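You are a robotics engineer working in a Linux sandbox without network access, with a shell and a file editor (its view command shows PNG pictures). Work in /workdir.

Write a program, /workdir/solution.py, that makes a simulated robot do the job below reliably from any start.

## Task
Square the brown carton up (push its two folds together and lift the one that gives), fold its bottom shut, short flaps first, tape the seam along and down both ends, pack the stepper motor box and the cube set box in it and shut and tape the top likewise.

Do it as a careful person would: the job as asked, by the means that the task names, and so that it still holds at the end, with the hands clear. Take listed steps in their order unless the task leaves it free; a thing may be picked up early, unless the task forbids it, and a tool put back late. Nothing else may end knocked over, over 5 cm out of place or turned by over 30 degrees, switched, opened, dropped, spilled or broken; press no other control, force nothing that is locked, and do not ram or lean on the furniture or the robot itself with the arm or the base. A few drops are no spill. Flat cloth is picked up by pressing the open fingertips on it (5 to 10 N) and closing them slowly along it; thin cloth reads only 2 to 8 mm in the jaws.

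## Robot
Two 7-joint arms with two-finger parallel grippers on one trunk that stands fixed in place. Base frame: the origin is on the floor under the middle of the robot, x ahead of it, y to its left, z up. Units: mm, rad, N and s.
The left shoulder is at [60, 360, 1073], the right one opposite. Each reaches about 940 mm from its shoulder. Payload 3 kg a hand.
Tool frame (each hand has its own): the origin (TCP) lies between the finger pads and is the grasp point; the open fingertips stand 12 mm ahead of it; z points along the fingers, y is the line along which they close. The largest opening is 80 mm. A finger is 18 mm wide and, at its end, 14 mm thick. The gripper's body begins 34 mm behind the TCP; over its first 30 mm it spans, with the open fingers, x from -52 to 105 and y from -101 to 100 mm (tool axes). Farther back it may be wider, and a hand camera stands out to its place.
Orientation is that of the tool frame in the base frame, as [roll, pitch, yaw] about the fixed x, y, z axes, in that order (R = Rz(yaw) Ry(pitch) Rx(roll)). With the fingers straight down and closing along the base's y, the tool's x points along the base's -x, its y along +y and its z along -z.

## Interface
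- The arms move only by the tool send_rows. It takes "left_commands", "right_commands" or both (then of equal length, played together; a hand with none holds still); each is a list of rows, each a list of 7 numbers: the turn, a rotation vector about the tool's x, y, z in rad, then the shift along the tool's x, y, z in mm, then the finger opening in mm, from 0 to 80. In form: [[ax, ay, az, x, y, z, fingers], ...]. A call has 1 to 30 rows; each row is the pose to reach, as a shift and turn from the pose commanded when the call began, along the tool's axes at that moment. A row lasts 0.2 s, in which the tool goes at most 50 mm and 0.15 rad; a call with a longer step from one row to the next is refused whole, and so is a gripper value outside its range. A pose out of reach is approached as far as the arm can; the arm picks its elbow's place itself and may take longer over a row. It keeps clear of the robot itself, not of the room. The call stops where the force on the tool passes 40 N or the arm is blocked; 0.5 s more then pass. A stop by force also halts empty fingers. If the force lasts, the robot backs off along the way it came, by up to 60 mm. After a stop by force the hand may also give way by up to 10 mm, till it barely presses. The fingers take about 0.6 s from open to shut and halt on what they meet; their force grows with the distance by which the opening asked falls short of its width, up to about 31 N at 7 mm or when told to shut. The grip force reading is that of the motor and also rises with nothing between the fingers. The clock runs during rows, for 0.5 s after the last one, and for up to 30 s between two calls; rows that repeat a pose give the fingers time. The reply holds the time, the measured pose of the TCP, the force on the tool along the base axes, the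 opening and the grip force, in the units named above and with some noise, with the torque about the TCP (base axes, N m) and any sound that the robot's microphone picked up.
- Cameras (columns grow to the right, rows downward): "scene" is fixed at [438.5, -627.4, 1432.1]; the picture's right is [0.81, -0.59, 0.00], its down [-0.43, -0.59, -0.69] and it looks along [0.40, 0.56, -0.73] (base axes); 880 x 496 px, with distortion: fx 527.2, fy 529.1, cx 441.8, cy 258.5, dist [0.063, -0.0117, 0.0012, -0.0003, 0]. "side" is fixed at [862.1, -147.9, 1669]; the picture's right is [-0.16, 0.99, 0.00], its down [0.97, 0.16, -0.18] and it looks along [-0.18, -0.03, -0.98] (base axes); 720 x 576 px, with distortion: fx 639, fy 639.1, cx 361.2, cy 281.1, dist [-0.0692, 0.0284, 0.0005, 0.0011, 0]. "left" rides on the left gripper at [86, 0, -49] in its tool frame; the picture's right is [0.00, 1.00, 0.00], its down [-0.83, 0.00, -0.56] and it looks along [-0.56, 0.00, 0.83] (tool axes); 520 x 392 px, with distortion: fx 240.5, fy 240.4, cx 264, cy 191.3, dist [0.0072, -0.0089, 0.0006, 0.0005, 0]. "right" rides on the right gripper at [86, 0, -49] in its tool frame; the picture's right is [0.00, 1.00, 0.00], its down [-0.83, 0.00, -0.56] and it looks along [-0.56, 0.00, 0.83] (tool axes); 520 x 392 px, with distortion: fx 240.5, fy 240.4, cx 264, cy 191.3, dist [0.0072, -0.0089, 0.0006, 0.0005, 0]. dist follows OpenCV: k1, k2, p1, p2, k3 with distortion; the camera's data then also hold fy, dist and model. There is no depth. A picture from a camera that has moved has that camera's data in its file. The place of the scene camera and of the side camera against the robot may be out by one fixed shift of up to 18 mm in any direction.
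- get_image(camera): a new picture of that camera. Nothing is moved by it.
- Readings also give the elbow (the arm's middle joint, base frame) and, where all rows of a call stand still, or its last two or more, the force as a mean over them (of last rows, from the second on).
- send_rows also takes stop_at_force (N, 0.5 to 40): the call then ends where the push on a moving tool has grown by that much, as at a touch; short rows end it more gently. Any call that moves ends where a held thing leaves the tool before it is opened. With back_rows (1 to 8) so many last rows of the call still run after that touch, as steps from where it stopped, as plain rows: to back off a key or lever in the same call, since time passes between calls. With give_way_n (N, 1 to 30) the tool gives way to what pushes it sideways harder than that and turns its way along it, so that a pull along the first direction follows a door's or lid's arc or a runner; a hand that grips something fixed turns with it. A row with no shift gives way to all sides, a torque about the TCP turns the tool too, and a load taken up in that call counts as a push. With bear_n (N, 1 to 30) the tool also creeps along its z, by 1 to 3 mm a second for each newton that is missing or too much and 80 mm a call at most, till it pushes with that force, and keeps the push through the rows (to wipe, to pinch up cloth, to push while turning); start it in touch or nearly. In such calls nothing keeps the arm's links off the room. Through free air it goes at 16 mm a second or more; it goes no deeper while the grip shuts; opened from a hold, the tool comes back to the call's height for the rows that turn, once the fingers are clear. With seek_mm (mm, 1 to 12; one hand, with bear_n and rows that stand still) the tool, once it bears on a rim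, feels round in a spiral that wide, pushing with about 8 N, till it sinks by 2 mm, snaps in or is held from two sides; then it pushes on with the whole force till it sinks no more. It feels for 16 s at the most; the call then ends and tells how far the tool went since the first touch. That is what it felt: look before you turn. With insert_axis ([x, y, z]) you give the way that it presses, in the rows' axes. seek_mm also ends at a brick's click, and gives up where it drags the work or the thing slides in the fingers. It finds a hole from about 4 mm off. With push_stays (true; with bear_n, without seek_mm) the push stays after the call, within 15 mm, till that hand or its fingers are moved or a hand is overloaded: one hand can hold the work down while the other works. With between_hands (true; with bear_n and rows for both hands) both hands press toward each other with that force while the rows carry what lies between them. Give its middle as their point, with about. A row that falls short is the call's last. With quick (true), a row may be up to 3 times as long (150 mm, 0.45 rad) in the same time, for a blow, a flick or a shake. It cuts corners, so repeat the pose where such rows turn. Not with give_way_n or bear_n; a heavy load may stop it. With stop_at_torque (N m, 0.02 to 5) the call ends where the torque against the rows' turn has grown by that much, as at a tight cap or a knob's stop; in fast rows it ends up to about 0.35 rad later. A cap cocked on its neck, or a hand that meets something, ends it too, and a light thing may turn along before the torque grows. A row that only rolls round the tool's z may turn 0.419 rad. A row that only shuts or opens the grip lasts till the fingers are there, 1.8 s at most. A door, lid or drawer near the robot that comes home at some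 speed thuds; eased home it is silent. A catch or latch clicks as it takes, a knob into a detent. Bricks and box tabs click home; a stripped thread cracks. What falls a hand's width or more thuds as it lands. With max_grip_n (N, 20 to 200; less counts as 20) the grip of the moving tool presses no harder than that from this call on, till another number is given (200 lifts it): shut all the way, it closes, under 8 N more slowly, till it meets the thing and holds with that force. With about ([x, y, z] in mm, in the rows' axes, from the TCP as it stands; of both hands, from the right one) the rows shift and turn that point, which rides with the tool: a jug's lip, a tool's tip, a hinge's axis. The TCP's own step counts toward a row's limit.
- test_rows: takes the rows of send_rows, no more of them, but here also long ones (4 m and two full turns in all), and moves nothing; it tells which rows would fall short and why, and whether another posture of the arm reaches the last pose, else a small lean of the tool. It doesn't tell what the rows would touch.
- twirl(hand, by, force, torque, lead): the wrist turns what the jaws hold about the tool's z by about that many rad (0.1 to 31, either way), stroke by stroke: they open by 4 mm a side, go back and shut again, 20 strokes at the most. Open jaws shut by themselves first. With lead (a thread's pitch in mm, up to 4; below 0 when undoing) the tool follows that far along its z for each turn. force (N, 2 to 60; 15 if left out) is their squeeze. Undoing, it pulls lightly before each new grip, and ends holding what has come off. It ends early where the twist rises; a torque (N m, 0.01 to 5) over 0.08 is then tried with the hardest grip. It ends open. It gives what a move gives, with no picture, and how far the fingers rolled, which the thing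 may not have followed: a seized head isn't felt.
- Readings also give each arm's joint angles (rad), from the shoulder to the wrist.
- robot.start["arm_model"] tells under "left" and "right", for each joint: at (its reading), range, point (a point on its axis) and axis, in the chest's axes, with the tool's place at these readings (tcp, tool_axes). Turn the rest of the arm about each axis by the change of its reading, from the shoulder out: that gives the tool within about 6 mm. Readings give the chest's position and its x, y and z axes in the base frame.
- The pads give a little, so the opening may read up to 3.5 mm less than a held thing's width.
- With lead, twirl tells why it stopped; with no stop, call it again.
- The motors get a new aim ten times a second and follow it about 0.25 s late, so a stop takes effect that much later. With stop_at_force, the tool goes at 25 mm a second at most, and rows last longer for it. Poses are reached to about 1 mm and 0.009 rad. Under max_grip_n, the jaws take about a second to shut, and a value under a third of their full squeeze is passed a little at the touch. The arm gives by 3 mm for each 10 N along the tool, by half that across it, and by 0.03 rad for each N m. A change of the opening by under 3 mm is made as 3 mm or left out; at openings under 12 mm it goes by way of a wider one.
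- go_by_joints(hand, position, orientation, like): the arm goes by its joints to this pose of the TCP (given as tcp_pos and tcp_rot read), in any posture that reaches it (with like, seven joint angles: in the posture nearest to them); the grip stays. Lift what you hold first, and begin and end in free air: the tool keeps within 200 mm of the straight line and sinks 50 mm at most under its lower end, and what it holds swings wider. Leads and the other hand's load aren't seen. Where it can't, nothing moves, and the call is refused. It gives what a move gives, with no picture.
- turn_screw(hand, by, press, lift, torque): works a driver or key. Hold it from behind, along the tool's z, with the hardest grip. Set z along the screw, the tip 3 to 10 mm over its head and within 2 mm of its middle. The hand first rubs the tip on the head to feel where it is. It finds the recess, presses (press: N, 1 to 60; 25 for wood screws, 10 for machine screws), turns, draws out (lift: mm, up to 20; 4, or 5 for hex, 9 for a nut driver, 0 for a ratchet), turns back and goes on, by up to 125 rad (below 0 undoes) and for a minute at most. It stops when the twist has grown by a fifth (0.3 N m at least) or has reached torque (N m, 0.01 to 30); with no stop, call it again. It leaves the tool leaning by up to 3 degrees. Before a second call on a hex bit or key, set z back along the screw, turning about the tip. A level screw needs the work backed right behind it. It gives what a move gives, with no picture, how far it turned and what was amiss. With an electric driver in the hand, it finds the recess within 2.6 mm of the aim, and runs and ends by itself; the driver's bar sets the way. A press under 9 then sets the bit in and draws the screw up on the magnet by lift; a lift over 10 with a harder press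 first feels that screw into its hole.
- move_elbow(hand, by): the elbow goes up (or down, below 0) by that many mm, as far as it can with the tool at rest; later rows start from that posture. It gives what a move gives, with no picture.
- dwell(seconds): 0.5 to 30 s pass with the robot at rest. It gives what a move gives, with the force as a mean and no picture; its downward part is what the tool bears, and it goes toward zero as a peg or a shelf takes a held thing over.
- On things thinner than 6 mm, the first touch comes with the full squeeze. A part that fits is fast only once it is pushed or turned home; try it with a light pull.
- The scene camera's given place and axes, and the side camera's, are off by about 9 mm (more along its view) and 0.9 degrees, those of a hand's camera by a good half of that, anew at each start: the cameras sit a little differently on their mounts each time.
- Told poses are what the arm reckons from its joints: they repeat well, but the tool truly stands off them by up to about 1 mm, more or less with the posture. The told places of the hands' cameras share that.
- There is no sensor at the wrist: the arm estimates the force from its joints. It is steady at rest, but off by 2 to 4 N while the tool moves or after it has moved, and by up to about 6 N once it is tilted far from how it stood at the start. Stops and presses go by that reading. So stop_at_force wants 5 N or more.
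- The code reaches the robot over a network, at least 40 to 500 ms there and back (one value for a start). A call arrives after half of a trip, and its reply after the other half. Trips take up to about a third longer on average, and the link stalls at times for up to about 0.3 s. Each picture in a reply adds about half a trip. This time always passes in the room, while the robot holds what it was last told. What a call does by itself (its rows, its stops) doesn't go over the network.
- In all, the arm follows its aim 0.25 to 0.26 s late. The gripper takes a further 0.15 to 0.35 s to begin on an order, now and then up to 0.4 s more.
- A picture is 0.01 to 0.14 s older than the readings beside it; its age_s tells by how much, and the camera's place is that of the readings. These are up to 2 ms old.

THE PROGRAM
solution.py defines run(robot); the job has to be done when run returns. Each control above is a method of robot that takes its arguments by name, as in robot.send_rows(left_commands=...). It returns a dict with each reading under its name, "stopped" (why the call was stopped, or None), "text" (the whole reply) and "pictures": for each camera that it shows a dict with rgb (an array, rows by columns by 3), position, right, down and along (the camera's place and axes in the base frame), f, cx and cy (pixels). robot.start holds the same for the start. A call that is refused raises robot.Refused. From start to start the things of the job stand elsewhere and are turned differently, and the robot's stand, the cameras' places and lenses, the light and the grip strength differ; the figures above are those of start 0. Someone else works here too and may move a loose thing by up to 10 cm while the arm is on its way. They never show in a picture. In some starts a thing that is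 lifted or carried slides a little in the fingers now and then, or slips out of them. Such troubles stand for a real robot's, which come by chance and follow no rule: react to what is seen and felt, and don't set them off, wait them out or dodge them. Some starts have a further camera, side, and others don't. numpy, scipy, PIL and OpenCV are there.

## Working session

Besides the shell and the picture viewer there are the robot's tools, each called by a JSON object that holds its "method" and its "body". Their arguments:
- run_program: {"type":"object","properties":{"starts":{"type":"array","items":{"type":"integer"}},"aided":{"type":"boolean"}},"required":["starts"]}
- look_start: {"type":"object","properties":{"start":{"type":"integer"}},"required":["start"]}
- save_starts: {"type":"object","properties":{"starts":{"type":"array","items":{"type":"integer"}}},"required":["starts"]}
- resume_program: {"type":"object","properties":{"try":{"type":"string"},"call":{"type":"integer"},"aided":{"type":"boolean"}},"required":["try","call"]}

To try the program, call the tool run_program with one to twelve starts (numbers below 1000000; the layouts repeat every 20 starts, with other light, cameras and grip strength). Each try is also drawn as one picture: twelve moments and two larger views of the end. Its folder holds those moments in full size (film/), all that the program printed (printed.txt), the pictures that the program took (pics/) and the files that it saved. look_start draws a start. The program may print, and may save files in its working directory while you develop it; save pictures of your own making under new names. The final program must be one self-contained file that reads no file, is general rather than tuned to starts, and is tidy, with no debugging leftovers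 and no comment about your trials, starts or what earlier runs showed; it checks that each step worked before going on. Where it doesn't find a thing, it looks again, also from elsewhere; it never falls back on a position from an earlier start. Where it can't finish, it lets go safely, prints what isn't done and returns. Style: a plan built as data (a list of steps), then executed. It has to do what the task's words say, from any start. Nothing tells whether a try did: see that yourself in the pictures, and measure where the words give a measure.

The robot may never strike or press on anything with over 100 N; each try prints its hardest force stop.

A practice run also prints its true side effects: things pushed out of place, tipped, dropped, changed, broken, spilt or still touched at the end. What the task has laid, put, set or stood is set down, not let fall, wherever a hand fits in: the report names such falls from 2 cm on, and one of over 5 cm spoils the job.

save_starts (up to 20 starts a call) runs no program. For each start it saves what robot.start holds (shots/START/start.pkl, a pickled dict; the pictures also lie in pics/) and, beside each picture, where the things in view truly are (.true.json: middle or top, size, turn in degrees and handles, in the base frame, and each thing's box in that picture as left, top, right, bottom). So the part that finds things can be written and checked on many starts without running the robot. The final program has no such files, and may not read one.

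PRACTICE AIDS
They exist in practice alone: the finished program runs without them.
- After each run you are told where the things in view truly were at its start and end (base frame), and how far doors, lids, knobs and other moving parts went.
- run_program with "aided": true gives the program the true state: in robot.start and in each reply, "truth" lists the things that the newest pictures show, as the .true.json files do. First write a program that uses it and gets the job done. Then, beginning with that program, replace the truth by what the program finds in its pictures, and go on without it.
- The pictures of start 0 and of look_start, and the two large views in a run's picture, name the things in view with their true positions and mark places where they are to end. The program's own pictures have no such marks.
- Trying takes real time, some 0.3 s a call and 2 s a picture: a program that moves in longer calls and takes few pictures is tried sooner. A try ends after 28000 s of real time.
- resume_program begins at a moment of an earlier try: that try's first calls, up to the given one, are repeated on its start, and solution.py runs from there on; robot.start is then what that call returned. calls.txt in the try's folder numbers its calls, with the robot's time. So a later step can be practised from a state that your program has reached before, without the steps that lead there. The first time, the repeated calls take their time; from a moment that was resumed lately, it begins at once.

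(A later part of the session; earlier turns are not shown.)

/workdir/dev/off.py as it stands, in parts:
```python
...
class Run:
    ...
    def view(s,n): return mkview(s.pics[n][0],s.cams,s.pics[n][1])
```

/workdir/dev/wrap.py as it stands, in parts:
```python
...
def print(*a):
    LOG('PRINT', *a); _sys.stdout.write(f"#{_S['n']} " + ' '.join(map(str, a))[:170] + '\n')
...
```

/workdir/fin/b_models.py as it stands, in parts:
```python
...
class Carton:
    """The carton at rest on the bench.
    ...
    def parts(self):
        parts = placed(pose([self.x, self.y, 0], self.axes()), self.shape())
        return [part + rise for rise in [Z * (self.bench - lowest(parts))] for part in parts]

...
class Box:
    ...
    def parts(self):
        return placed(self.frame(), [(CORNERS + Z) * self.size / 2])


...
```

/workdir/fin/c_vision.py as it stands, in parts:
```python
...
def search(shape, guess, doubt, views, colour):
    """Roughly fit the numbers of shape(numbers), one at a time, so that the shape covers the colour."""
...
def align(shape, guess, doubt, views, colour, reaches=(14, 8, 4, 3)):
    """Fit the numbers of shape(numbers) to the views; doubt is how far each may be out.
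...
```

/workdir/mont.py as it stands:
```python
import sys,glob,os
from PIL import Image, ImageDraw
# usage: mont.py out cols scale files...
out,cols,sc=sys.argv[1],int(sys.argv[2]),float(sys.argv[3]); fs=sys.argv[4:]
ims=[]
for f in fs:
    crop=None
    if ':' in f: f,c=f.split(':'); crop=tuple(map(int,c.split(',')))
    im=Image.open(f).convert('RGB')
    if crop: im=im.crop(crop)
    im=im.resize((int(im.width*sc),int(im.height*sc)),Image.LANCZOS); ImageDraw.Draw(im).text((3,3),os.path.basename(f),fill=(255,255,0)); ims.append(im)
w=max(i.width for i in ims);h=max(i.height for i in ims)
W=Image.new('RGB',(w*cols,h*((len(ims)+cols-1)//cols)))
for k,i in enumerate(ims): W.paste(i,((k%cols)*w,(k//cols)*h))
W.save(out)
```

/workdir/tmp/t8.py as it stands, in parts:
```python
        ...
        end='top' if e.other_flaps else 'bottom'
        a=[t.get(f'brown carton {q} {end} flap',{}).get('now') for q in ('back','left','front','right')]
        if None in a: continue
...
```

View /workdir/runs/042_start4/film.png

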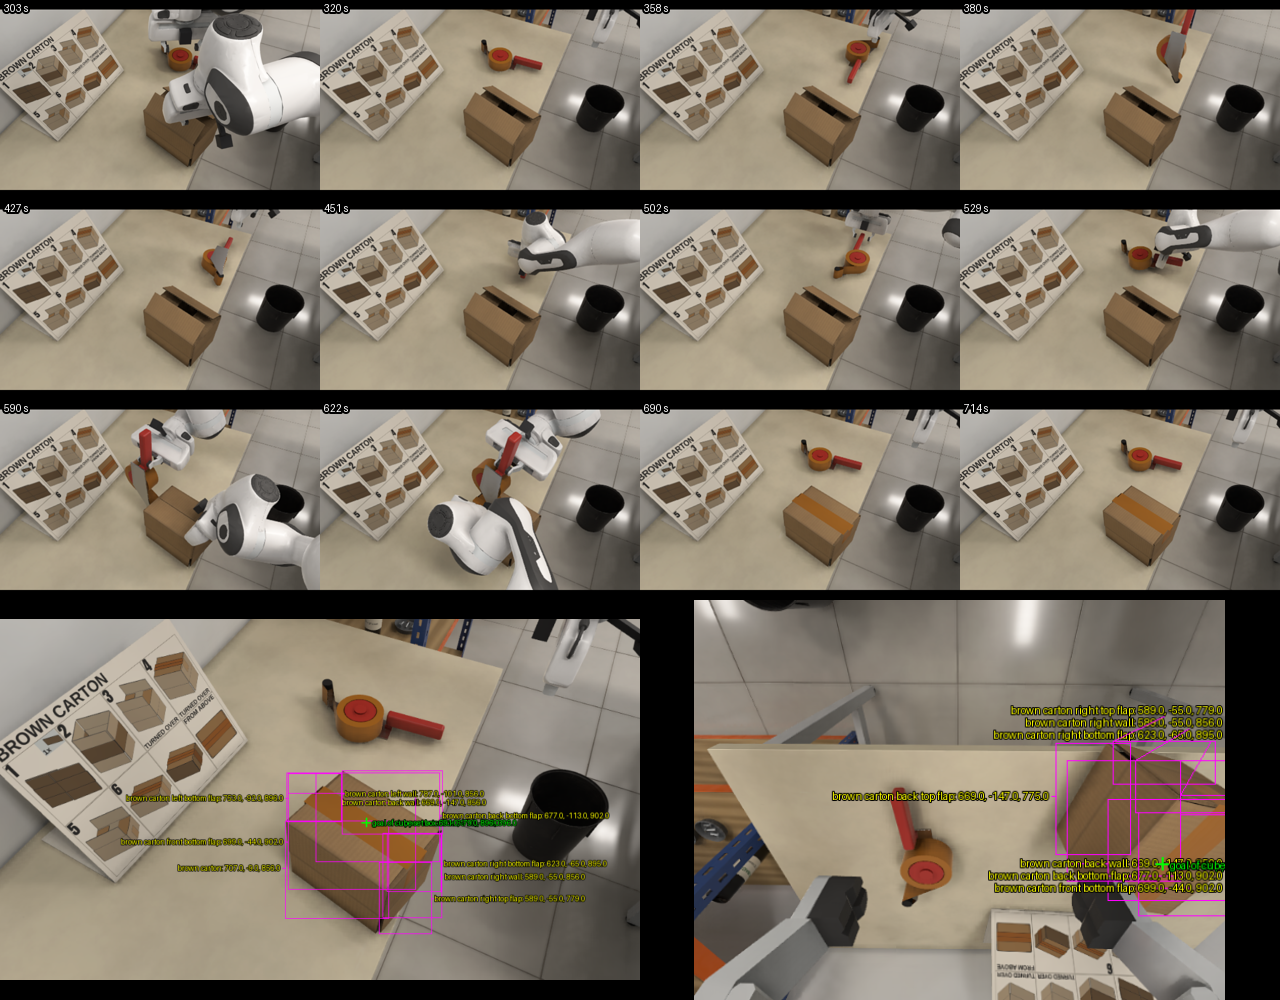

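```bash
cd /workdir; cat tmp/t1.py; ls runs/042_start4/pics | grep png | tail -5; python mont.py tmp/m.png 2 1.5 $(ls runs/042_start4/pics/*.png | sort -t/ -k4 -n | tail -4)
```

```text
exec(open('/workdir/dev/off.py').read())
def wall(v,c,sgn):
    m=c.mouth(); ys=np.arange(-70,70,.66); zs=np.arange(10,-100,-.66)
    P=np.stack(np.broadcast_arrays(np.full((len(zs),1),103.3*sgn),ys[None],zs[:,None]),-1)
    px=v.project(carry(m,P)); im=cv2.remap(v.rgb,px[...,0].astype('f4'),px[...,1].astype('f4'),cv2.INTER_CUBIC)
    im=np.clip((im.astype(float)-im.mean())*2.2+128,0,255).astype('u1')
    for z in range(0,-100,-20): cv2.line(im,(0,int((10-z)*1.5)),(12,int((10-z)*1.5)),(255,255,0),1)
    return im
ims=[]
for a in sys.argv[1:]:
    s,n=a.split(':'); n=int(n); r=Run(s)
    k,e=[(k,e) for m,k,e in r.log['finds'] if m==n][0]; e=Carton(*[tuple(x) if isinstance(x,list) else x for x in e]); vs=[r.view(i) for i in range(n-k+1,n+1)]
    c=find_carton(vs,e); im=np.hstack([wall(vs[-1],c,1),wall(vs[0],c,-1)]); cv2.putText(im,a[9:]+' %.1f %.1f %.1f'%tuple(tape_shown(c,vs)),(20,160),0,.5,(0,0,255)); ims.append(im)
grid('/workdir/tmp/m.png',ims,4)
399_right.png
406_left.png
407_right.png
410_left.png
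411_right.png
```

View /workdir/tmp/m.png

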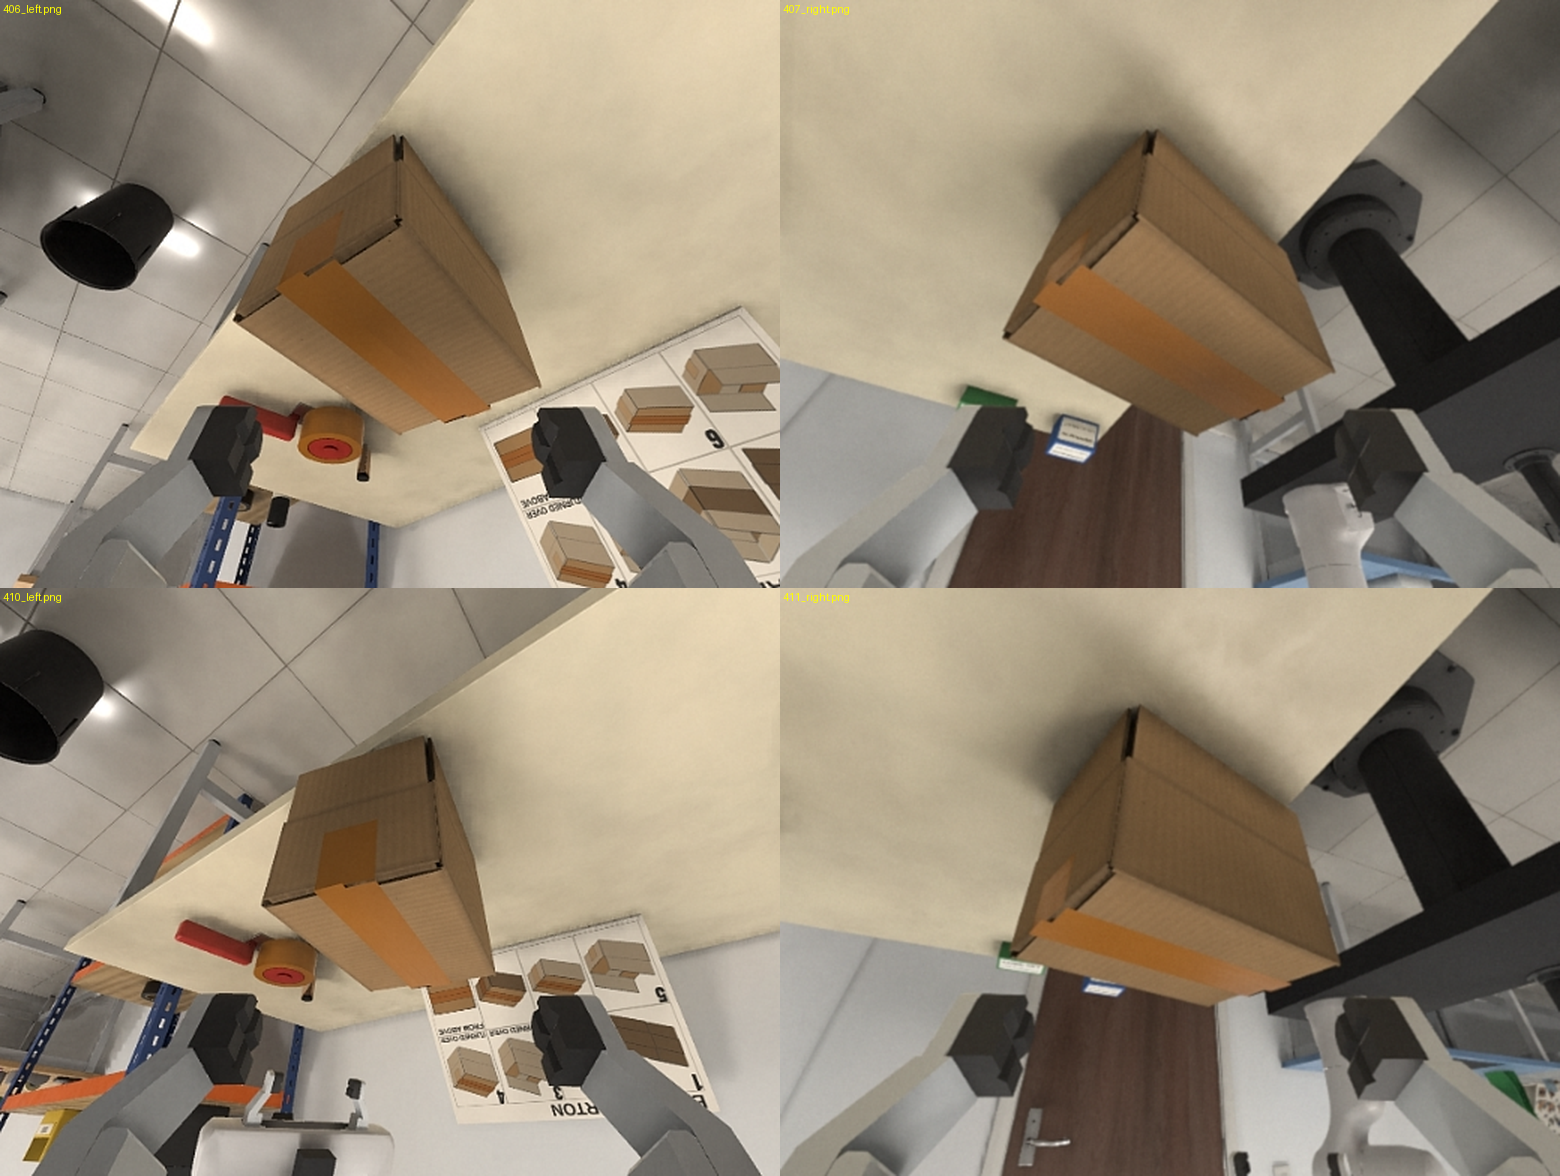

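```bash
cd /workdir; python tmp/t1.py 042_start4:358 042_start4:362; grep -h "rip" runs/040_start*/log.txt | grep -o "heard.*" | sort | uniq -c; grep -n "run_tape" runs/040_start4/log.txt | head -14 | sed 's/l\[[^r]*r\[/r[/' | cut -c1-170
```

```text
     64 heard: rip 
     27 heard: rip, rip 
     52 heard: rip, rip, rip 
      5 heard: rip, rip, snap, rip 
      2 heard: rip, snap, rip 
      7 heard: snap, rip, rip 
      1 heard: snap, rip, rip, rip 
175:#158 338s  run_tape tape r[850,-119,1118] e[-0.6,0.4,-0.3] F[-3,4,-8] o21.8 T[-0.07,0.32,-0.31] 
176:#159 339s  roll run_tape tape r[850,-119,1038] e[-0.6,0.4,-0.4] F[-1,2,-7] o21.8 T[0,0.27,-0.33] 
177:#160 341s  roll meet run_tape tape r[838,-116,1039] e[-0.3,0.4,-0.2] F[-1,1,-8] o21.8 T[0.19,0.27,-0.15] 
178:#161 342s  roll meet run_tape tape r[832,-115,1038] e[0.2,0.4,-0.3] F[-2,1,-9] o21.8 T[0.35,0.12,-0.35] 
179:#162 344s  roll meet run_tape tape r[828,-114,1039] e[-0.1,0,-0] F[2,0,-8] o22.1 T[0.2,-0.18,-0.21] 
180:#163 345s  roll run_tape tape r[823,-114,1039] e[0.8,-0.8,0.3] F[2,1,-11] o22.1 T[0.31,-0.6,-0.43] 
181:#164 350s  roll run_tape tape r[816,-111,1103] e[-0.2,0.7,-0.1] F[0,1,-5] o21.8 T[0.37,0.46,-0.22] heard: rip, rip 
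182:#165 352s  roll meet run_tape tape r[794,-106,1112] e[-1.1,0.2,-0.4] F[-1,1,-10] o21.8 T[0.38,0.12,-0.22] 
183:#166 353s  roll meet run_tape tape r[795,-106,1106] e[-0.2,0.5,0.2] F[-2,1,-6] o21.8 T[0.1,0.18,-0.25] 
184:#167 354s  roll meet run_tape tape r[795,-106,1106] e[-0.4,0.6,4] F[-2,0,3] o21.8 T[0.06,0.28,-0.25] heard: rip 
185:#168 360s  roll run_tape tape r[697,-82,1106] e[0.6,0.4,3.5] F[-0,0,2] o21.8 T[-0.01,0.05,-0.25] heard: rip, rip, rip 
186:#169 362s  run_tape tape l[610,-51,956] e[0.4,-0.3,0.1] F[-0,0,0] o45.9 
187:#170 368s  run_tape tape l[700,-23,925] e[-0.2,-0.3,0.3] F[-1,1,-0] o79.9 T[-0.39,-0.07,0.06] 
188:#171 370s  run_tape tape l[701,-22,918] e[0.8,0.6,10.1] F[-4,2,20] o79.9 T[-0.2,0.2,0.05] 
```

View /workdir/tmp/m.png

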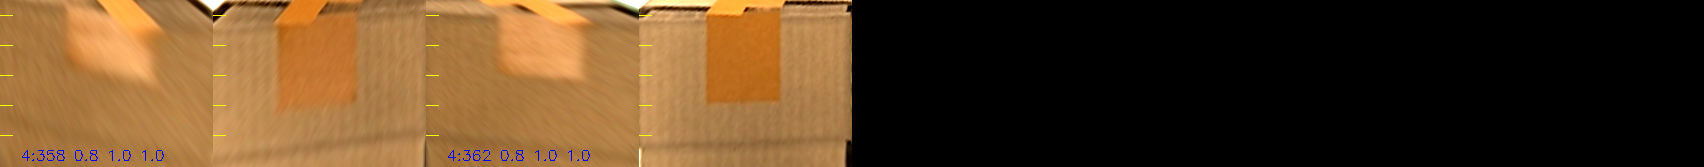

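```bash
cd /workdir; python - <<'E'
import re,glob,numpy as np
for s in (0,1,3,4,5,7,8,10,11,12,13):
    L=[l for l in open(f'runs/040_start{s}/log.txt') if ('run_tape' in l or 'tape_shown' in l) and ' test ' not in l]
    i=0
    while i<len(L):
        l=L[i]
        if 'tape_shown' in l: print('   ',l.strip()); i+=1; continue
        if 'meet' in l and 'meet' not in L[i-1] and float(re.search(r'r\[(\d+)',l).group(1))>800 and 'rip' not in L[i-1]:
            j=i; out=[]
            while True:
                m=re.search(r'r\[(\d+),(-?\d+),(\d+)\] e\[([^,]*),.*? F\[(.*?)\] o([\d.]+)(?: T\[(.*?)\])?(.*)',L[j][L[j].index(' r['):])
                T=np.array(eval('['+(m.group(7) or '0,0,0')+']')); out.append(f"{m.group(1)}:{T@[.24,.97,0]:.2f}:{m.group(6)}"+('*'*m.group(8).count('rip')))
                j+=1
                if int(m.group(3))>1090 or j>=len(L) or ' r[' not in L[j]: break
            print(s,L[i].split()[0],' '.join(out)); i=j
        else: i+=1
E
grep -o '"[a-z_]*grasp_force[^,]*' -r runs/040_start5/*.json | head -3; head -c 1500 runs/040_start5/calls.txt; ls runs/040_start5
```

```text
0 #175 835:0.07:21.9 829:-0.08:21.9 826:-0.48:21.9 822:-0.98:21.9 814:-0.25:21.9**
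    #207 = tape_shown (1.00 1.00 0.60) 0.0s
0 #232 837:-0.02:21.9 830:-0.18:21.9 827:-0.65:21.9 822:-0.98:21.9 814:0.02:21.9**
    #264 = tape_shown (1.00 1.00 1.00) 0.0s
0 #397 837:-0.38:21.9 830:-0.24:21.9 827:-0.75:21.9 823:-1.15:21.9* 815:-0.03:21.9** 793:0.01:21.9 794:0.06:21.9 793:0.12:21.9* 696:-0.16:21.9**
    #428 = tape_shown (1.00 1.00 1.00) 0.0s
1 #182 841:0.24:22.0 834:0.22:22.0 831:-0.10:22.0 827:-0.60:22.0 819:0.27:22.0**
    #214 = tape_shown (1.00 1.00 1.00) 0.0s
1 #363 837:0.26:22.0 830:0.24:22.0 827:-0.20:22.0 823:-0.70:22.0* 815:0.19:22.0** 794:0.25:22.0 794:0.29:22.0 794:0.35:22.0* 696:0.03:22.0*** 696:0.04:22.0 696:0.18:22.0 696:0.13:22.0* 566:0.31:22.0*** 382:0.45:22.0 385:0.49:22.0 391:0.48:22.0 393:0.79:22.0* 394:0.50:22.0*** 445:0.76:22.0** 497:1.12:22.0 462:0.48:22.0
    #394 = tape_shown (1.00 1.00 1.00) 0.0s
3 #197 837:0.00:22.0 830:0.08:22.0 827:-0.42:22.0 824:-0.77:22.0 815:0.00:22.0**
    #229 = tape_shown (1.00 1.00 1.00) 0.0s
3 #376 838:0.19:22.0 831:0.00:22.0 827:-0.37:22.0 824:-0.88:22.0* 815:0.00:22.0** 794:0.00:22.0 794:0.00:22.0 794:0.00:22.0* 697:0.00:22.0*** 697:0.00:22.0 696:0.16:22.0 696:0.09:22.0 568:0.25:22.0*** 383:0.35:22.0 388:0.40:22.0 394:0.41:22.0 396:0.54:22.0* 397:0.40:22.0*** 447:0.62:22.0 498:1.01:22.0 464:0.40:22.0
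    #407 = tape_shown (1.00 1.00 1.00) 0.0s
4 #160 838:0.31:21.8 832:0.20:21.8 828:-0.13:22.1 823:-0.51:22.1 816:0.54:21.8**
    #192 = tape_shown (0.90 1.00 1.00) 0.0s
4 #325 839:0.36:21.8 832:0.32:21.8 830:0.00:22.1 825:-0.28:22.1* 817:0.28:22.1** 796:0.27:22.1 796:0.27:22.1 796:0.37:22.1* 699:0.24:21.8***
    #356 = tape_shown (1.00 1.00 1.00) 0.0s
5 #159 840:0.33:22.0 833:0.24:22.0 831:0.00:22.0 826:-0.37:22.3 819:0.52:22.0
5 #216 842:0.35:22.0 836:0.22:22.0 832:-0.28:22.0 829:-0.36:22.3 820:0.30:22.0
5 #273 845:0.34:22.0 839:0.26:22.0 836:-0.22:22.0 831:-0.42:22.3 823:0.19:22.0
5 #278 802:0.38:22.0
5 #331 846:0.25:22.0 840:0.17:22.0 836:-0.20:22.0 833:-0.34:22.0 824:0.28:22.0
5 #336 803:0.25:22.0
7 #159 838:-0.18:22.0 832:-0.16:22.0 828:-0.57:22.0 824:-1.02:22.0 816:-0.11:22.0**
    #191 = tape_shown (0.00 1.00 1.00) 0.0s
7 #216 839:-0.05:22.0 832:-0.13:22.0 829:-0.61:22.0 825:-1.08:22.0 817:-0.22:22.0**
    #249 = tape_shown (0.00 1.00 1.00) 0.0s
7 #274 841:-0.10:22.0 834:-0.05:22.0 831:-0.55:22.0 827:-1.02:22.0 818:-0.13:22.0***
    #306 = tape_shown (0.00 1.00 1.00) 0.0s
7 #331 841:-0.05:22.0 835:-0.06:22.0 831:-0.56:22.0 828:-0.89:22.0 819:-0.06:22.0**
    #363 = tape_shown (0.00 1.00 1.00) 0.0s
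8 #173 838:-0.15:21.8 831:0.03:21.8 828:-0.35:21.8 824:-0.84:21.8 816:-0.06:21.8**
    #205 = tape_shown (1.00 1.00 1.00) 0.0s
8 #355 839:0.00:21.8 833:0.14:21.8 830:-0.38:21.8 826:-0.84:21.8* 816:0.00:21.8** 796:0.00:21.8 796:0.00:21.8 797:0.00:21.8 699:-0.10:21.8*** 699:-0.06:21.8 699:0.00:21.8 698:0.00:21.8 569:0.06:21.8*** 386:0.00:21.8 390:0.36:21.8 396:0.26:21.8 398:0.38:21.8* 398:0.49:21.8*** 449:0.62:21.8 500:0.85:21.8 466:0.22:21.8
    #386 = tape_shown (1.00 1.00 1.00) 0.0s
10 #169 838:0.13:21.8 832:0.27:21.8 828:-0.13:21.8 824:-0.64:21.8 815:0.27:21.8**
    #201 = tape_shown (1.00 1.00 1.00) 0.0s
10 #350 838:0.30:21.8 832:0.41:21.8 828:-0.13:21.8 825:-0.70:21.8* 817:0.07:22.1*** 796:0.29:21.8 795:0.21:21.8 795:0.30:21.8 697:0.00:21.8*** 697:0.06:21.8
    #381 = tape_shown (1.00 1.00 1.00) 0.0s
11 #159 840:0.43:22.0 833:0.39:22.0 830:-0.18:22.0 827:-0.62:22.0 819:0.34:22.0**
    #191 = tape_shown (0.70 1.00 1.00) 0.0s
11 #216 841:0.26:22.0 834:0.30:22.0 831:-0.27:22.0 828:-0.63:22.0 819:0.26:22.0**
    #248 = tape_shown (0.30 1.00 1.00) 0.0s
11 #273 842:0.33:22.0 835:0.21:22.0 832:-0.07:22.0 829:-0.54:22.0 820:0.31:22.0***
    #306 = tape_shown (0.20 1.00 1.00) 0.0s
11 #331 844:0.47:22.0 837:0.32:22.0 834:-0.15:22.0 830:-0.65:22.0 822:0.27:22.0**
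    #364 = tape_shown (0.00 1.00 1.00) 0.0s
12 #227 837:0.47:21.9 831:0.34:21.9 827:-0.13:21.9 824:-0.54:21.9 815:0.63:21.9**
    #259 = tape_shown (1.00 1.00 1.00) 0.0s
12 #392 840:0.47:21.9 833:0.54:21.9 830:-0.07:21.9 825:-0.66:21.9* 817:0.35:21.9** 796:0.45:21.9 796:0.32:21.9 796:0.35:21.9 699:0.24:21.9*** 699:0.30:21.9 698:0.00:21.9
    #423 = tape_shown (1.00 1.00 1.00) 0.0s
13 #205 841:0.32:21.8 834:0.00:21.8 831:-0.24:21.8 826:-0.66:22.1 818:0.30:21.8**
    #237 = tape_shown (0.80 0.88 0.10) 0.0s
1 0.1 s test_rows
2 1.8 s send_rows
3 1.9 s get_image
4 2.1 s get_image
5 2.8 s test_rows
6 5.3 s send_rows
7 5.4 s get_image
8 5.8 s get_image
9 6.0 s test_rows
10 8.4 s send_rows
11 8.6 s get_image
12 8.8 s get_image
13 8.9 s test_rows
14 11.4 s send_rows
15 11.5 s get_image
16 11.7 s get_image
17 11.8 s test_rows
18 14.3 s send_rows
19 14.4 s get_image
20 14.6 s get_image
21 14.8 s test_rows
22 17.2 s send_rows
23 17.3 s get_image
24 17.5 s get_image
25 20.1 s test_rows
26 23.5 s send_rows
27 23.7 s get_image
28 24.2 s test_rows
29 25.8 s send_rows
30 25.9 s get_image
31 29.0 s send_rows
32 29.1 s test_rows
33 29.3 s test_rows
34 35.1 s send_rows
35 35.3 s get_image
36 36.2 s send_rows
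37 39.0 s send_rows
38 41.0 s send_rows
39 43.6 s send_rows
40 44.9 s send_rows
41 46.9 s send_rows
42 47.0 s test_rows
43 48.2 s send_rows
44 53.9 s send_rows
45 54.0 s get_image
46 56.1 s send_rows
47 56.2 s test_rows
48 56.5 s test_rows
49 60.7 s send_rows
50 60.8 s get_image
51 61.7 s send_rows
52 64.5 s send_rows
53 66.5 s send_rows
54 71.6 s send_rows
55 72.8 s send_rows
56 74.8 s send_rows
57 75.0 s test_rows
58 76.3 s send_rows
59 80.4 s send_rows
60 80.5 s get_image
61 81.0 s test_rows
62 85.2 s send_rows
63 85.3 s get_image
64 85.5 s get_image
65 89.8 s send_rows
66 94.3 s send_rows
67 94.4 s get_image
68 97.0 s send_rows
69 101.2 s send_rows
70 101.3 s test_rows
71 102.7 s send_rows
72 106.9 s send_rows
73 107.0 s get_image
74 107.2 s get_image
75 110.3 s send_rows
76 110.5 s get_calls.txt
film
film.png
log.json
log.txt
pics
printed.txt
solution.py
```

```bash
cd /workdir; cat tmp/t3.py; python tmp/t3.py 042_start4:362
```

```text
exec(open('/workdir/dev/off.py').read())
ims=[]
for a in sys.argv[1:]:
    s,n=a.split(':'); n=int(n); r=Run(s)
    k,e=[(k,e) for m,k,e in r.log['finds'] if m==n][0]; e=Carton(*[tuple(x) if isinstance(x,list) else x for x in e]); vs=[r.view(i) for i in range(n-k+1,n+1)]
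    c=find_carton(vs,e) or e
    for v in vs: ims+= [draw(v,c.parts(),sc=1), v.layer('card')]
grid('/workdir/tmp/m.png',ims,4)
```

View /workdir/tmp/m.png

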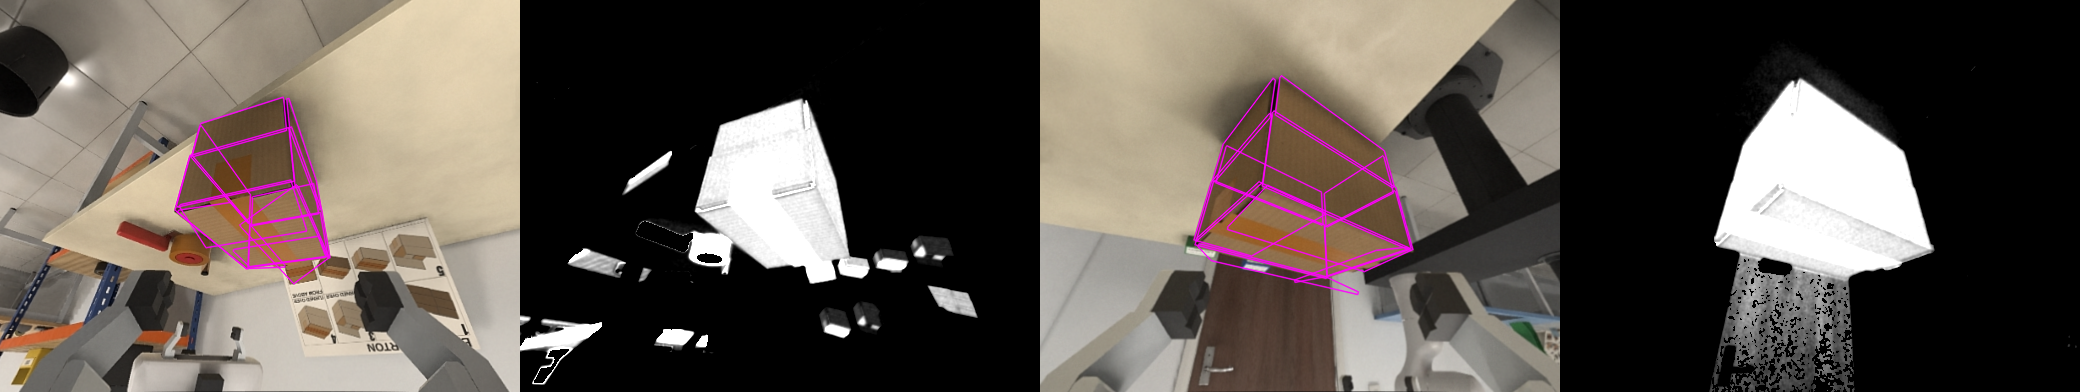

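```bash
cd /workdir; cat > tmp/t9.py <<'E'
exec(open('/workdir/dev/off.py').read())
def both(views, expected):
    def carton(numbers): return replace(expected, x=numbers[0], y=numbers[1], yaw=numbers[2], wall=numbers[3], flaps=tuple(numbers[4:]))
    def shape(numbers): return carton(numbers).parts()
    guess = np.r_[expected.x, expected.y, expected.yaw, expected.wall, expected.flaps]
    doubt = np.r_[40, 40, 15, 40 if expected.roll else 0.5 if expected.other_flaps else 6, [45] * 4]
    rough = search(shape, guess, doubt, views, 'card')
    return [align(shape, start, np.minimum(doubt, 12), views, 'card', (8, 5, 3)) for start in (rough, np.r_[rough[:4], guess[4:]])]
for s in sys.argv[1:]:
    r=Run(s)
    for n,k,e in r.log['finds']:
        e=Carton(*[tuple(x) if isinstance(x,list) else x for x in e])
        if e.roll or e.pitch: continue
        vs=[r.view(i) for i in range(n-k+1,n+1)]
        (a,fa),(b,fb)=both(vs,e)
        if np.abs(a[4:]-b[4:]).max()>12:
            t={x['name']:x.get('now') for i in range(n-k+1,n+1) for x in r.pics[i][2]}
            end='top' if e.other_flaps else 'bottom'
            print(s,n,'exp',np.round(e.flaps),'srch',np.round(a[4:]),'%.2f'%fa,'kept',np.round(b[4:]),'%.2f'%fb,'true',[t.get(f'brown carton {q} {end} flap') for q in ('back','left','front','right')])
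E
(python tmp/t9.py 042_start4 040_start{0,1,3,4,5,7} > tmp/a.txt &  python tmp/t9.py 040_start{8,9,10,11,12,13} > tmp/b.txt; wait); cat tmp/a.txt tmp/b.txt | cut -c1-170
```

```text
042_start4 362 exp [90 90 90 90] srch [85. 90. 61. 72.] 0.77 kept [85. 86. 92. 90.] 0.76 true [90.3, 93.6, 90.4, 95.4]
040_start0 359 exp [-29.  58. -29.  58.] srch [-38.  56. -30.  94.] 0.83 kept [-38.  59. -31.  60.] 0.83 true [-39.2, 61.1, -31.3, 57.3]
040_start1 325 exp [-35.  58. -33.  71.] srch [ 43.  83. -33.  76.] 0.91 kept [-26.  60. -32.  72.] 0.71 true [43.3, 83.3, -32.6, 88.4]
040_start3 338 exp [-36.  60. -31.  61.] srch [  3.  58. -31.  61.] 0.91 kept [-35.  62. -31.  63.] 0.71 true [3.2, 69.1, -31.2, 80.1]
040_start5 191 exp [90 90 90 90] srch [85. 90. 63. 89.] 0.82 kept [85. 90. 84. 82.] 0.86 true [90.3, 92.4, 90.4, 95.2]
040_start5 248 exp [90 90 90 90] srch [84. 90. 64. 89.] 0.81 kept [85. 90. 84. 83.] 0.85 true [90.3, 92.3, 90.4, 95.2]
040_start5 306 exp [90 90 90 90] srch [83. 90. 67. 88.] 0.81 kept [84. 90. 84. 82.] 0.86 true [90.0, 92.2, 90.4, 95.1]
040_start8 317 exp [-35.  63. -32.  61.] srch [ 42.  84. -31.  76.] 0.94 kept [-32.  66. -31.  63.] 0.71 true [43.3, 83.5, -31.9, 88.4]
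040_start9 152 exp [-30.  -0. -30.  -0.] srch [-30.  24. -30.  76.] 0.70 kept [-30.   3. -31.   0.] 0.55 true [-30.3, 73.2, -30.5, 73.3]
040_start9 178 exp [-30.  92. -30.  92.] srch [43. 23. 45. 94.] 0.83 kept [-24.  92. -25.  93.] 0.41 true [43.5, 96.6, 45.0, 95.5]
040_start9 187 exp [43. 23. 45. 94.] srch [43. 83. 45. 96.] 0.85 kept [44. 24. 45. 96.] 0.83 true [43.5, 96.6, 45.0, 95.5]
040_start10 312 exp [-37.  60. -32.  59.] srch [ -7.  62. -31.  64.] 0.91 kept [-35.  62. -31.  63.] 0.73 true [-6.4, 69.2, -32.0, 70.8]
040_start12 186 exp [-30.  -1. -30.   1.] srch [-31.  77. -29.  82.] 0.75 kept [-31.  13. -29.   1.] 0.56 true [-31.2, 74.4, -30.7, 74.6]
```

```bash
cd /workdir; cat fin/f_boxes* fin/g_carton*
```

```text
# ---------------------------------------------------------------- the two boxes

def obstacles(job, name):
    """The bench, the things on it but this box, and all that may stand at its back."""
    back = max(job.near_edge + 310, job.boxes[name].x + 65)
    others = [box for other, box in job.boxes.items() if other != name]
    return ([block((job.near_edge, 1400), (-900, 900), (0, job.bench)), block((back, 1400), (-900, 180), (0, 1300))]
            + job.carton.parts() + placed(job.gun, GUN_BODY) + [part for box in others for part in box.parts()])


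def free(job, name, grip, box):
    """Whether the open hand at this grip, and the box at this place, keep clear of everything."""
    around = obstacles(job, name)
    return (clearance(placed(grip, hand_shape(80)), around + box.parts()) > 4
            and clearance(box.parts(), around[1:]) > 0)


def shifting_grips(box):
    """Grips in the box's frame, upright ones first; the leaning ones reach farther."""
    for lean, quarter in itertools.product((0, 20, -30, -45, -55), range(4)):
        side, (along, across) = heading(90 * quarter), box.size[:2][::-1 if quarter % 2 else 1]
        if across < 72:
            place = side * np.clip(lean / 30, -1, 1) * (along / 2 - 16) + Z * max(box.size[2] - 14, 21)
            yield pose(place, leaning(side, lean))


def come_to_box(job, hand, name, hover, opening):
    """Go over the box and see that it is still there."""
    box = job.boxes[name]
    job.travel(grips={hand: 80}, **{hand: hover})
    seen, worth = refit_box(name, box, [job.view(hand)])
    if worth < 0.55 or flat_distance((seen.x, seen.y), (box.x, box.y)) > 12 or abs(seen.yaw - box.yaw) > 10:
        raise Trouble(f'the {name} is not where it was')
    job.boxes[name], job.arms.grip[hand] = seen, opening
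    return seen


def take_box(job, hand, name, grip):
    """Take the box by a grip that is given in its frame."""
    arms, box = job.arms, job.boxes[name]
    seen = come_to_box(job, hand, name, moved(box.frame() @ grip, 70 * Z), 80)
    arms.move(**{hand: moved(seen.frame() @ grip, 55 * Z)})
    if arms.move(step=5, touch=12, **{hand: seen.frame() @ grip}):
        raise Trouble(f'the fingers met something over the {name}')
    arms.jaws(**{hand: 0})
    if abs(arms.opening(hand) + 1 - np.abs(grip[:3, 1]) @ box.size) > 6:
        raise Trouble(f'the grip on the {name} is bad')


def carry_box(job, hand, name, way, **how):
    """Move the held box; if it is lost, note where to look for it."""
    width = job.arms.opening(hand)
    try:
        job.arms.move(settle=1, **how, **{hand: way})
        if job.arms.opening(hand) < width - 8:
            raise Trouble(f'the {name} has left the fingers')
    finally:
        x, y, _ = job.arms.at(hand)[:3, 3]
        job.boxes[name] = replace(job.boxes[name], x=x, y=y)


def stowed(job, name):
    box = job.boxes[name]
    return (job.left_end - 75 < box.y < job.left_end - 25 and box.x < 815 and abs(wrap(box.yaw, 180)) < 20)


def places_for(job, hand, name):
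    """Where to put a box: along the bench's left end or, failing that, nearer to the left hand."""
    box = job.boxes[name]
    xs = sorted(np.linspace(job.near_edge + 55, 795, 5), key=lambda x: -abs(x - (job.near_edge + 850) / 2))
    ends = [replace(box, x=x, y=job.left_end - 48, yaw=yaw) for x in xs for yaw in (0, 180)] * (hand == 'left')
    now = flat_distance((box.x, box.y), SHOULDER['left'])
    between = [replace(box, x=x, y=y) for y in range(200, -41, -40) for x in xs
               if flat_distance((x, y), SHOULDER['left']) < min(now - 40, 750)]
    return [place for place in ends + between
            if all(flat_distance((place.x, place.y), (other.x, other.y)) > 115
                   for key, other in job.boxes.items() if key != name)]


def shift_box(job, name):
    """Move the box to or toward its waiting place, if a hand can; tell whether one could."""
    box, arms = job.boxes[name], job.arms
    job.rest(*HANDS)
    for hand, grip in itertools.product(HANDS, shifting_grips(box)):
        start = box.frame() @ grip
        way = job.over(hand, moved(start, 70 * Z)) + [start]
        if not (within_arm(hand, start) and free(job, name, start, box) and arms.reaches(**{hand: way})):
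            continue
        for place in places_for(job, hand, name):
            end = place.frame() @ grip
            if not (within_arm(hand, end) and free(job, name, end, place)):
                continue
            path, around = line(hand, start, end, 10), obstacles(job, name)[2:]
            load = hand_shape(80) + placed(np.linalg.inv(start), box.parts())
            lift = next((rise for rise in (20, 45, 70, 100) if all(
                clearance(placed(moved(T, rise * Z), load), around) > 8 for T in path)), job.headroom() - job.bench)
            across = [moved(start, lift * Z), moved(end, lift * Z), moved(end, 8 * Z)]
            if arms.reaches(**{hand: way + across + [end]}):
                take_box(job, hand, name, grip)
                carry_box(job, hand, name, [moved(arms.aim[hand], lift * Z)] + across[1:], step=25)
                carry_box(job, hand, name, moved(end, Z), step=4)
                arms.jaws(**{hand: 80})
                job.boxes[name] = place
                job.see_box(name)
                return True
    return False


def draw_box_nearer(job, name):
    """Press on a box that no grip reaches and slide it toward the left hand; tell whether a hand could."""
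    box, arms = job.boxes[name], job.arms
    top = carry(box.frame(), Z * box.size[2])
    for lean, inset, hand, off in itertools.product((35, 44), (0, 10, 20), HANDS, (-25, 0, -60, 25)):
        side = heading(yaw_of(SHOULDER[hand] - top))
        start = fingertip(top + inset * side, leaning(side, lean), 1)
        pull = 100 * heading(yaw_of(SHOULDER['left'] - top) + off)
        places = [replace(box, x=box.x + share * pull[0], y=box.y + share * pull[1]) for share in (0, 0.5, 1)]
        way = [moved(start, -8 * Z), moved(start, pull - 8 * Z)]
        if (all(free(job, name, moved(start, 6 * Z + share * pull), place) for share, place in zip((0, 0.5, 1), places))
                and within_arm(hand, start) and arms.reaches(**{hand: job.over(hand, start) + way})):
            come_to_box(job, hand, name, moved(start, 50 * Z), 0)
            arms.move(step=6, settle=2, **{hand: way[0]})
            arms.move(step=10, settle=2, **{hand: way[1]})
            job.boxes[name] = places[-1]
            job.see_box(name)
            return True
    return False


def stow_boxes(job):
    """Set both boxes down along the bench's left end, where they are out of the way."""
    for name in job.boxes:
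        job.see_box(name)
    for _ in range(6):
        astray = sorted((name for name in job.boxes if not stowed(job, name)), key=lambda name: -job.boxes[name].y)
        if not astray:
            return
        if not any(move(job, name) for move in (shift_box, draw_box_nearer) for name in astray):
            raise Trouble('no hand can take the ' + ' or the '.join(astray))
    raise Trouble('the boxes are still in the way')


def box_inside(job, name):
    """The box on the carton's floor, seen from above, or None."""
    carton = job.carton
    s, c = sin_cos(carton.yaw)

    def within(x, y):
        x, y = x - carton.x, y - carton.y
        return (np.abs(c * x + s * y) < LENGTH / 2) & (np.abs(c * y - s * x) < WIDTH / 2)

    views = job.look({'left': orbit(carry(carton.mouth(), -60 * Z), carton.yaw + 40, 83, 280)})
    return find_box(name, views, job.bench + 8, within) if views else None


def pack(job, name, end):
    """Lower the box into this end (1 far, -1 near) of the carton, with the camera toward the other.

    The hand's body comes to rest on the long flaps, so a low box is held by one end and goes in aslant."""
    arms = job.arms
    if box_inside(job, name):
        return
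    for _ in range(3):
        box = job.see_box(name)
        job.rest(*HANDS)
        offset, lean = (5, 0) if box.size[2] > 45 else (box.size[0] / 2 - 14, 18)
        grips = [fingertip(side * offset + Z * (box.size[2] - 12.5), leaning(side, lean)) for side in (X, -X)]
        grips = [grip for grip in grips if free(job, name, box.frame() @ grip, box) and job.reaches(left=box.frame() @ grip)]
        if grips or not shift_box(job, name):
            break
    if not grips:
        raise Trouble(f'the left hand cannot take the {name}')
    mouth = job.carton.mouth()
    inside = mouth @ pose([end * (43 - offset), 0, 0], leaning(-end * X))
    take_box(job, 'left', name, max(grips, key=lambda grip: (box.frame() @ grip)[:3, 0] @ inside[:3, 0]))
    carry_box(job, 'left', name, job.over('left', moved(inside, 20 * Z), hang=box.size[2] + 15), step=30)
    carry_box(job, 'left', name, moved(inside, -39 * Z), step=6)
    arms.jaws(left=min(arms.opening('left') + 20, 80))
    arms.move(left=moved(inside, 30 * Z), step=15)
    packed = box_inside(job, name)
    if not packed:
        raise Trouble(f'the {name} is not seen in the carton')
    job.boxes[name] = packed


# ---------------------------------------------------------------- squaring, standing and turning the carton

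# Each stage of squaring: the rise of the lower wall and of the short wall beside it, the squeeze
# (mm a hand), the lean of the left and of the right hand, and the lift off the bench.
OPENING = [(0, 0, 14, 0, 0, 0), (4, 0, 14, 0, 0, 0), (10, 0, 10, 0, 0, 0), (18, 0, 5, 0, 0, 0)]
BENDING = [(18, 12, 3, 0, 0, 2), (20, 25, 2, 5, 0, 2), (24, 36, 1, 10, 0, 3), (28, 47, 0, 15, 0, 3),
           (32, 58, 0, 20, 0, 3), (35, 70, 0, 25, 5, 3), (38, 82, 0, 30, 8, 3), (40, 93, 0, 36, 10, 3)]
EASING = [(38, 82, 0, 30, 8, 3), (33, 67, 0, 28, 5, 1), (20, 70, 0, 26, 5, 0), (8, 76, 0, 24, 5, 0),
          (0, 78, 0, 22, 5, 0)]


def slide_flat_carton(job):
    """Press on the flat carton and slide it to where it lies across, with a fold before each hand."""
    arms = job.arms
    goal = np.array([max(job.near_edge + 110, 712), min(job.left_end - 210, 90) - 170])
    for _ in range(8):
        carton = job.see_carton()
        spin = wrap(-90 - carton.yaw)
        if carton.wall > 15 or flat_distance((carton.x, carton.y), goal) < 12 and abs(spin) < 4:
            return
        pivot = (job.near_edge + 100, goal[1]) if abs(spin) > 40 else goal
        half = np.clip(0.65 * spin, -75, 75)        # more than half, as the fingers slip
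        places = [((carton.x, carton.y), -half), (pivot, -half), (pivot, half), (goal, half)]
        way = [fingertip([*place, job.bench + 3], leaning(heading(yaw + 200))) for place, yaw in places]
        job.rest('left')
        job.come_to_carton({'right': 80}, right=moved(way[0], 35 * Z))
        unloaded = arms.force('right')[2]
        arms.move(right=way[0], step=5, settle=2)
        if arms.force('right')[2] - unloaded < 6:
            raise Trouble('the fingers do not bear on the carton')
        arms.move(right=way, step=12, spin=4, settle=2)
        job.carton = replace(carton, x=goal[0], y=goal[1], yaw=-90)
    raise Trouble('the carton does not slide into place')


def feel_bench(job, hand, T):
    """How much higher than reckoned this hand meets the bench with its fingertips at T."""
    job.arms.move(**{hand: moved(T, 6 * Z)}, step=15, settle=2)
    job.arms.move(**{hand: moved(T, -6 * Z)}, step=2, settle=3)
    met = job.arms.at(hand)[2, 3] - T[2, 3]
    job.arms.move(**{hand: moved(T, (met + 3) * Z)}, step=6)
    if abs(met) > 4.5:
        raise Trouble(f'the {hand} hand does not meet the bench beside the carton')
    return met


def square(job):
    """Push the folds together, lift the one that gives, and bend the walls well past square so that they stay."""
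    arms, carton = job.arms, job.carton
    way = heading(carton.yaw)
    corner = np.array([carton.x, carton.y, job.bench]) + way * (LENGTH / 2 - WIDTH / 2 * sin_cos(carton.wall)[1])
    level = dict.fromkeys(HANDS, 0.0)

    def poses(low_rise, high_rise, squeeze, left_lean, right_lean, lift):
        low = corner - LENGTH * (way * sin_cos(low_rise)[1] - Z * sin_cos(low_rise)[0])
        high = corner + WIDTH * (way * sin_cos(high_rise)[1] + Z * sin_cos(high_rise)[0])
        push, heel = squeeze * unit(high - low), 18 * sin_cos(left_lean)[0] * (low_rise < 3)
        return {'left': fingertip(low + push + Z * (lift + heel + level['left']), leaning(-way, left_lean), -1),
                'right': fingertip(high - push + Z * (lift + level['right']), leaning(way, right_lean), -1)}

    def follow(stages, step):
        arms.move(step=step, settle=2, **{hand: [poses(*stage)[hand] for stage in stages] for hand in HANDS})

    flat = carton.wall < 15
    start = poses(0, 0 if flat else carton.wall, -14, 0, 0, 0 if flat else -4)
    start['left'] = poses(0, 0, -14, 0, 0, 0)['left']
    job.come_to_carton(dict.fromkeys(HANDS, 50), **{hand: moved(T, 40 * Z) for hand, T in start.items()})
    for hand in HANDS if flat else ['left']:
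        level[hand] = feel_bench(job, hand, start[hand]) + 0.7
    arms.move(step=6, settle=2, **{hand: moved(T, level[hand] * Z) for hand, T in start.items()})
    if flat:
        follow(OPENING[:2], 3)
        follow(OPENING[2:], 4)
    else:
        follow([(0, carton.wall, 3, 0, 0, 0)], 3)
    follow([stage for stage in BENDING if stage[0] + stage[1] > carton.wall + 10], 8)
    arms.wait(20)
    follow(EASING, 8)
    arms.move(left=moved(arms.aim['left'], 3 * Z - 20 * way), right=moved(arms.aim['right'], 45 * way), step=20)
    x, y, _ = corner - way * (LENGTH / 2 - WIDTH / 2 * sin_cos(77)[1])
    job.check_carton('the carton has not stayed square', lambda seen: seen.wall > 65, x=x, y=y, wall=77)


def stand(job):
    """Take the lying carton by its upper bottom flap and stand it on its top flaps."""
    arms, lying = job.arms, job.carton
    x, y, yaw = job.station()
    s, c = sin_cos(lying.wall)
    if lying.roll == 0:
        return

    def grip(bend):
        """The hand comes aslant, so it bends the flap outward; in the air most of that springs back."""
        crease = pose([WIDTH / 2 * c, WIDTH / 2 * s + BOARD / 2, LONG_HINGE], turn(X, -bend))
        return crease @ pose(Z * (FLAP - 18), facing(-Z, X))

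    start, end = lying.frame() @ grip(24), replace(lying, x=x + 9, y=y - 17, yaw=yaw + 180, roll=0).frame() @ grip(8)
    job.rest('left')
    job.come_to_carton({'right': 80}, right=start @ pose(-50 * Z))
    if arms.move(right=start, step=5, touch=10):
        raise Trouble('the fingers met the carton on the way to its flap')
    arms.jaws(right=0)
    if not 0.8 < arms.opening('right') < 8:
        raise Trouble('the fingers have missed the flap')
    load = placed(np.linalg.inv(grip(8)), lying.shape())
    way = [moved(T, Z * (job.bench + 18 - lowest(placed(T, load)))) for T in [start] + line('right', start, end, 8)]
    for held in [T @ np.linalg.inv(grip(8)) for T in way[2::2]]:
        place = dict(x=held[0, 3], y=held[1, 3], yaw=yaw_of(held[:, 0]))
        job.carton_maybe += [replace(lying, **place), replace(lying, **place | dict(roll=0, yaw=wrap(place['yaw'], 180)))]
    arms.move(right=way, step=30)
    arms.move(right=moved(end, 3 * Z), step=6, settle=2)
    arms.jaws(right=40)
    job.carton_maybe = []
    job.see_carton(x=x, y=y, yaw=yaw, roll=0, wall=86)


def roll_carton(job, goal, hold, rolls):
    """Clamp the carton by its long walls, at hold in its frame, and set it down as goal is.

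    Rolls are the turns of the hands about the line between them at the start."""
    arms, carton = job.arms, job.carton
    shape, pitch = carton.shape(), goal.pitch - carton.pitch
    start, end = carry(carton.frame(), hold), carry(goal.frame(), hold)

    def clamp(hand, share, gap, lift=0):
        between = replace(carton, yaw=carton.yaw + share * (goal.yaw - carton.yaw), pitch=carton.pitch + share * pitch)
        across, middle = between.axes()[:, 1], start + share * (end - start)
        middle[2] = job.bench + lift - lowest([(part - hold) @ between.axes().T for part in shape])
        rotation = turn(across, rolls[hand] + share * pitch) @ leaning(SIDE[hand] * across, 50)
        return fingertip(middle + SIDE[hand] * (WIDTH / 2 + BOARD + gap) * across, rotation, -1)

    def follow(stages, **how):
        arms.move(**how, **{hand: [clamp(hand, *stage) for stage in stages] for hand in HANDS})

    job.come_to_carton(dict.fromkeys(HANDS, 28), **{hand: clamp(hand, 0, 60, 10) for hand in HANDS})
    follow([(0, 12)], step=20, settle=2)
    unloaded = arms.force('left') - arms.force('right')
    follow([(0, -6)], step=4, settle=3)
    if (arms.force('left') - arms.force('right') - unloaded) @ carton.axes()[:, 1] < 10:
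        raise Trouble('the hands do not clamp the carton')
    job.carton_maybe = [replace(goal, pitch=goal.pitch % 360)]
    follow([(0, -6, 12)], step=4)
    follow([(share, -6, 12) for share in np.linspace(0, 1, 10)], step=15, spin=5, settle=2)
    follow([(1, -6)], step=3, settle=2)
    follow([(1, 5)], step=3)
    follow([(1, 50)])
    job.carton, job.carton_maybe = job.carton_maybe[0], [carton]
    job.see_carton()


def centre_carton(job):
    """Bring the standing carton back to the station if it has strayed."""
    x, y, yaw = job.station()
    if flat_distance((job.carton.x, job.carton.y), (x, y)) > 16 or abs(job.carton.yaw - yaw) > 5:
        roll_carton(job, replace(job.carton, x=x, y=y, yaw=yaw), np.zeros(3), {'left': -10, 'right': 5})


def turn_over(job):
    """Roll the carton onto its end, then onto its taped bottom."""
    x, y, yaw = job.station()
    if job.carton.other_flaps == 0:
        job.carton = replace(job.carton, flaps=(0, 0, 0, 0), other_flaps=90, wall=90, pitch=180)
    if job.carton.pitch == 180:
        roll_carton(job, replace(job.carton, x=x + 10, y=-45, yaw=-4, pitch=270), -2.4 * Z, {'left': -55, 'right': -35})
    if job.carton.pitch == 270:
        roll_carton(job, replace(job.carton, x=x - 6, y=y + 6, yaw=yaw, pitch=360), 22.6 * Z, {'left': -60, 'right': -52})
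    if job.carton.pitch:
        raise Trouble('the carton has not rolled over')
```

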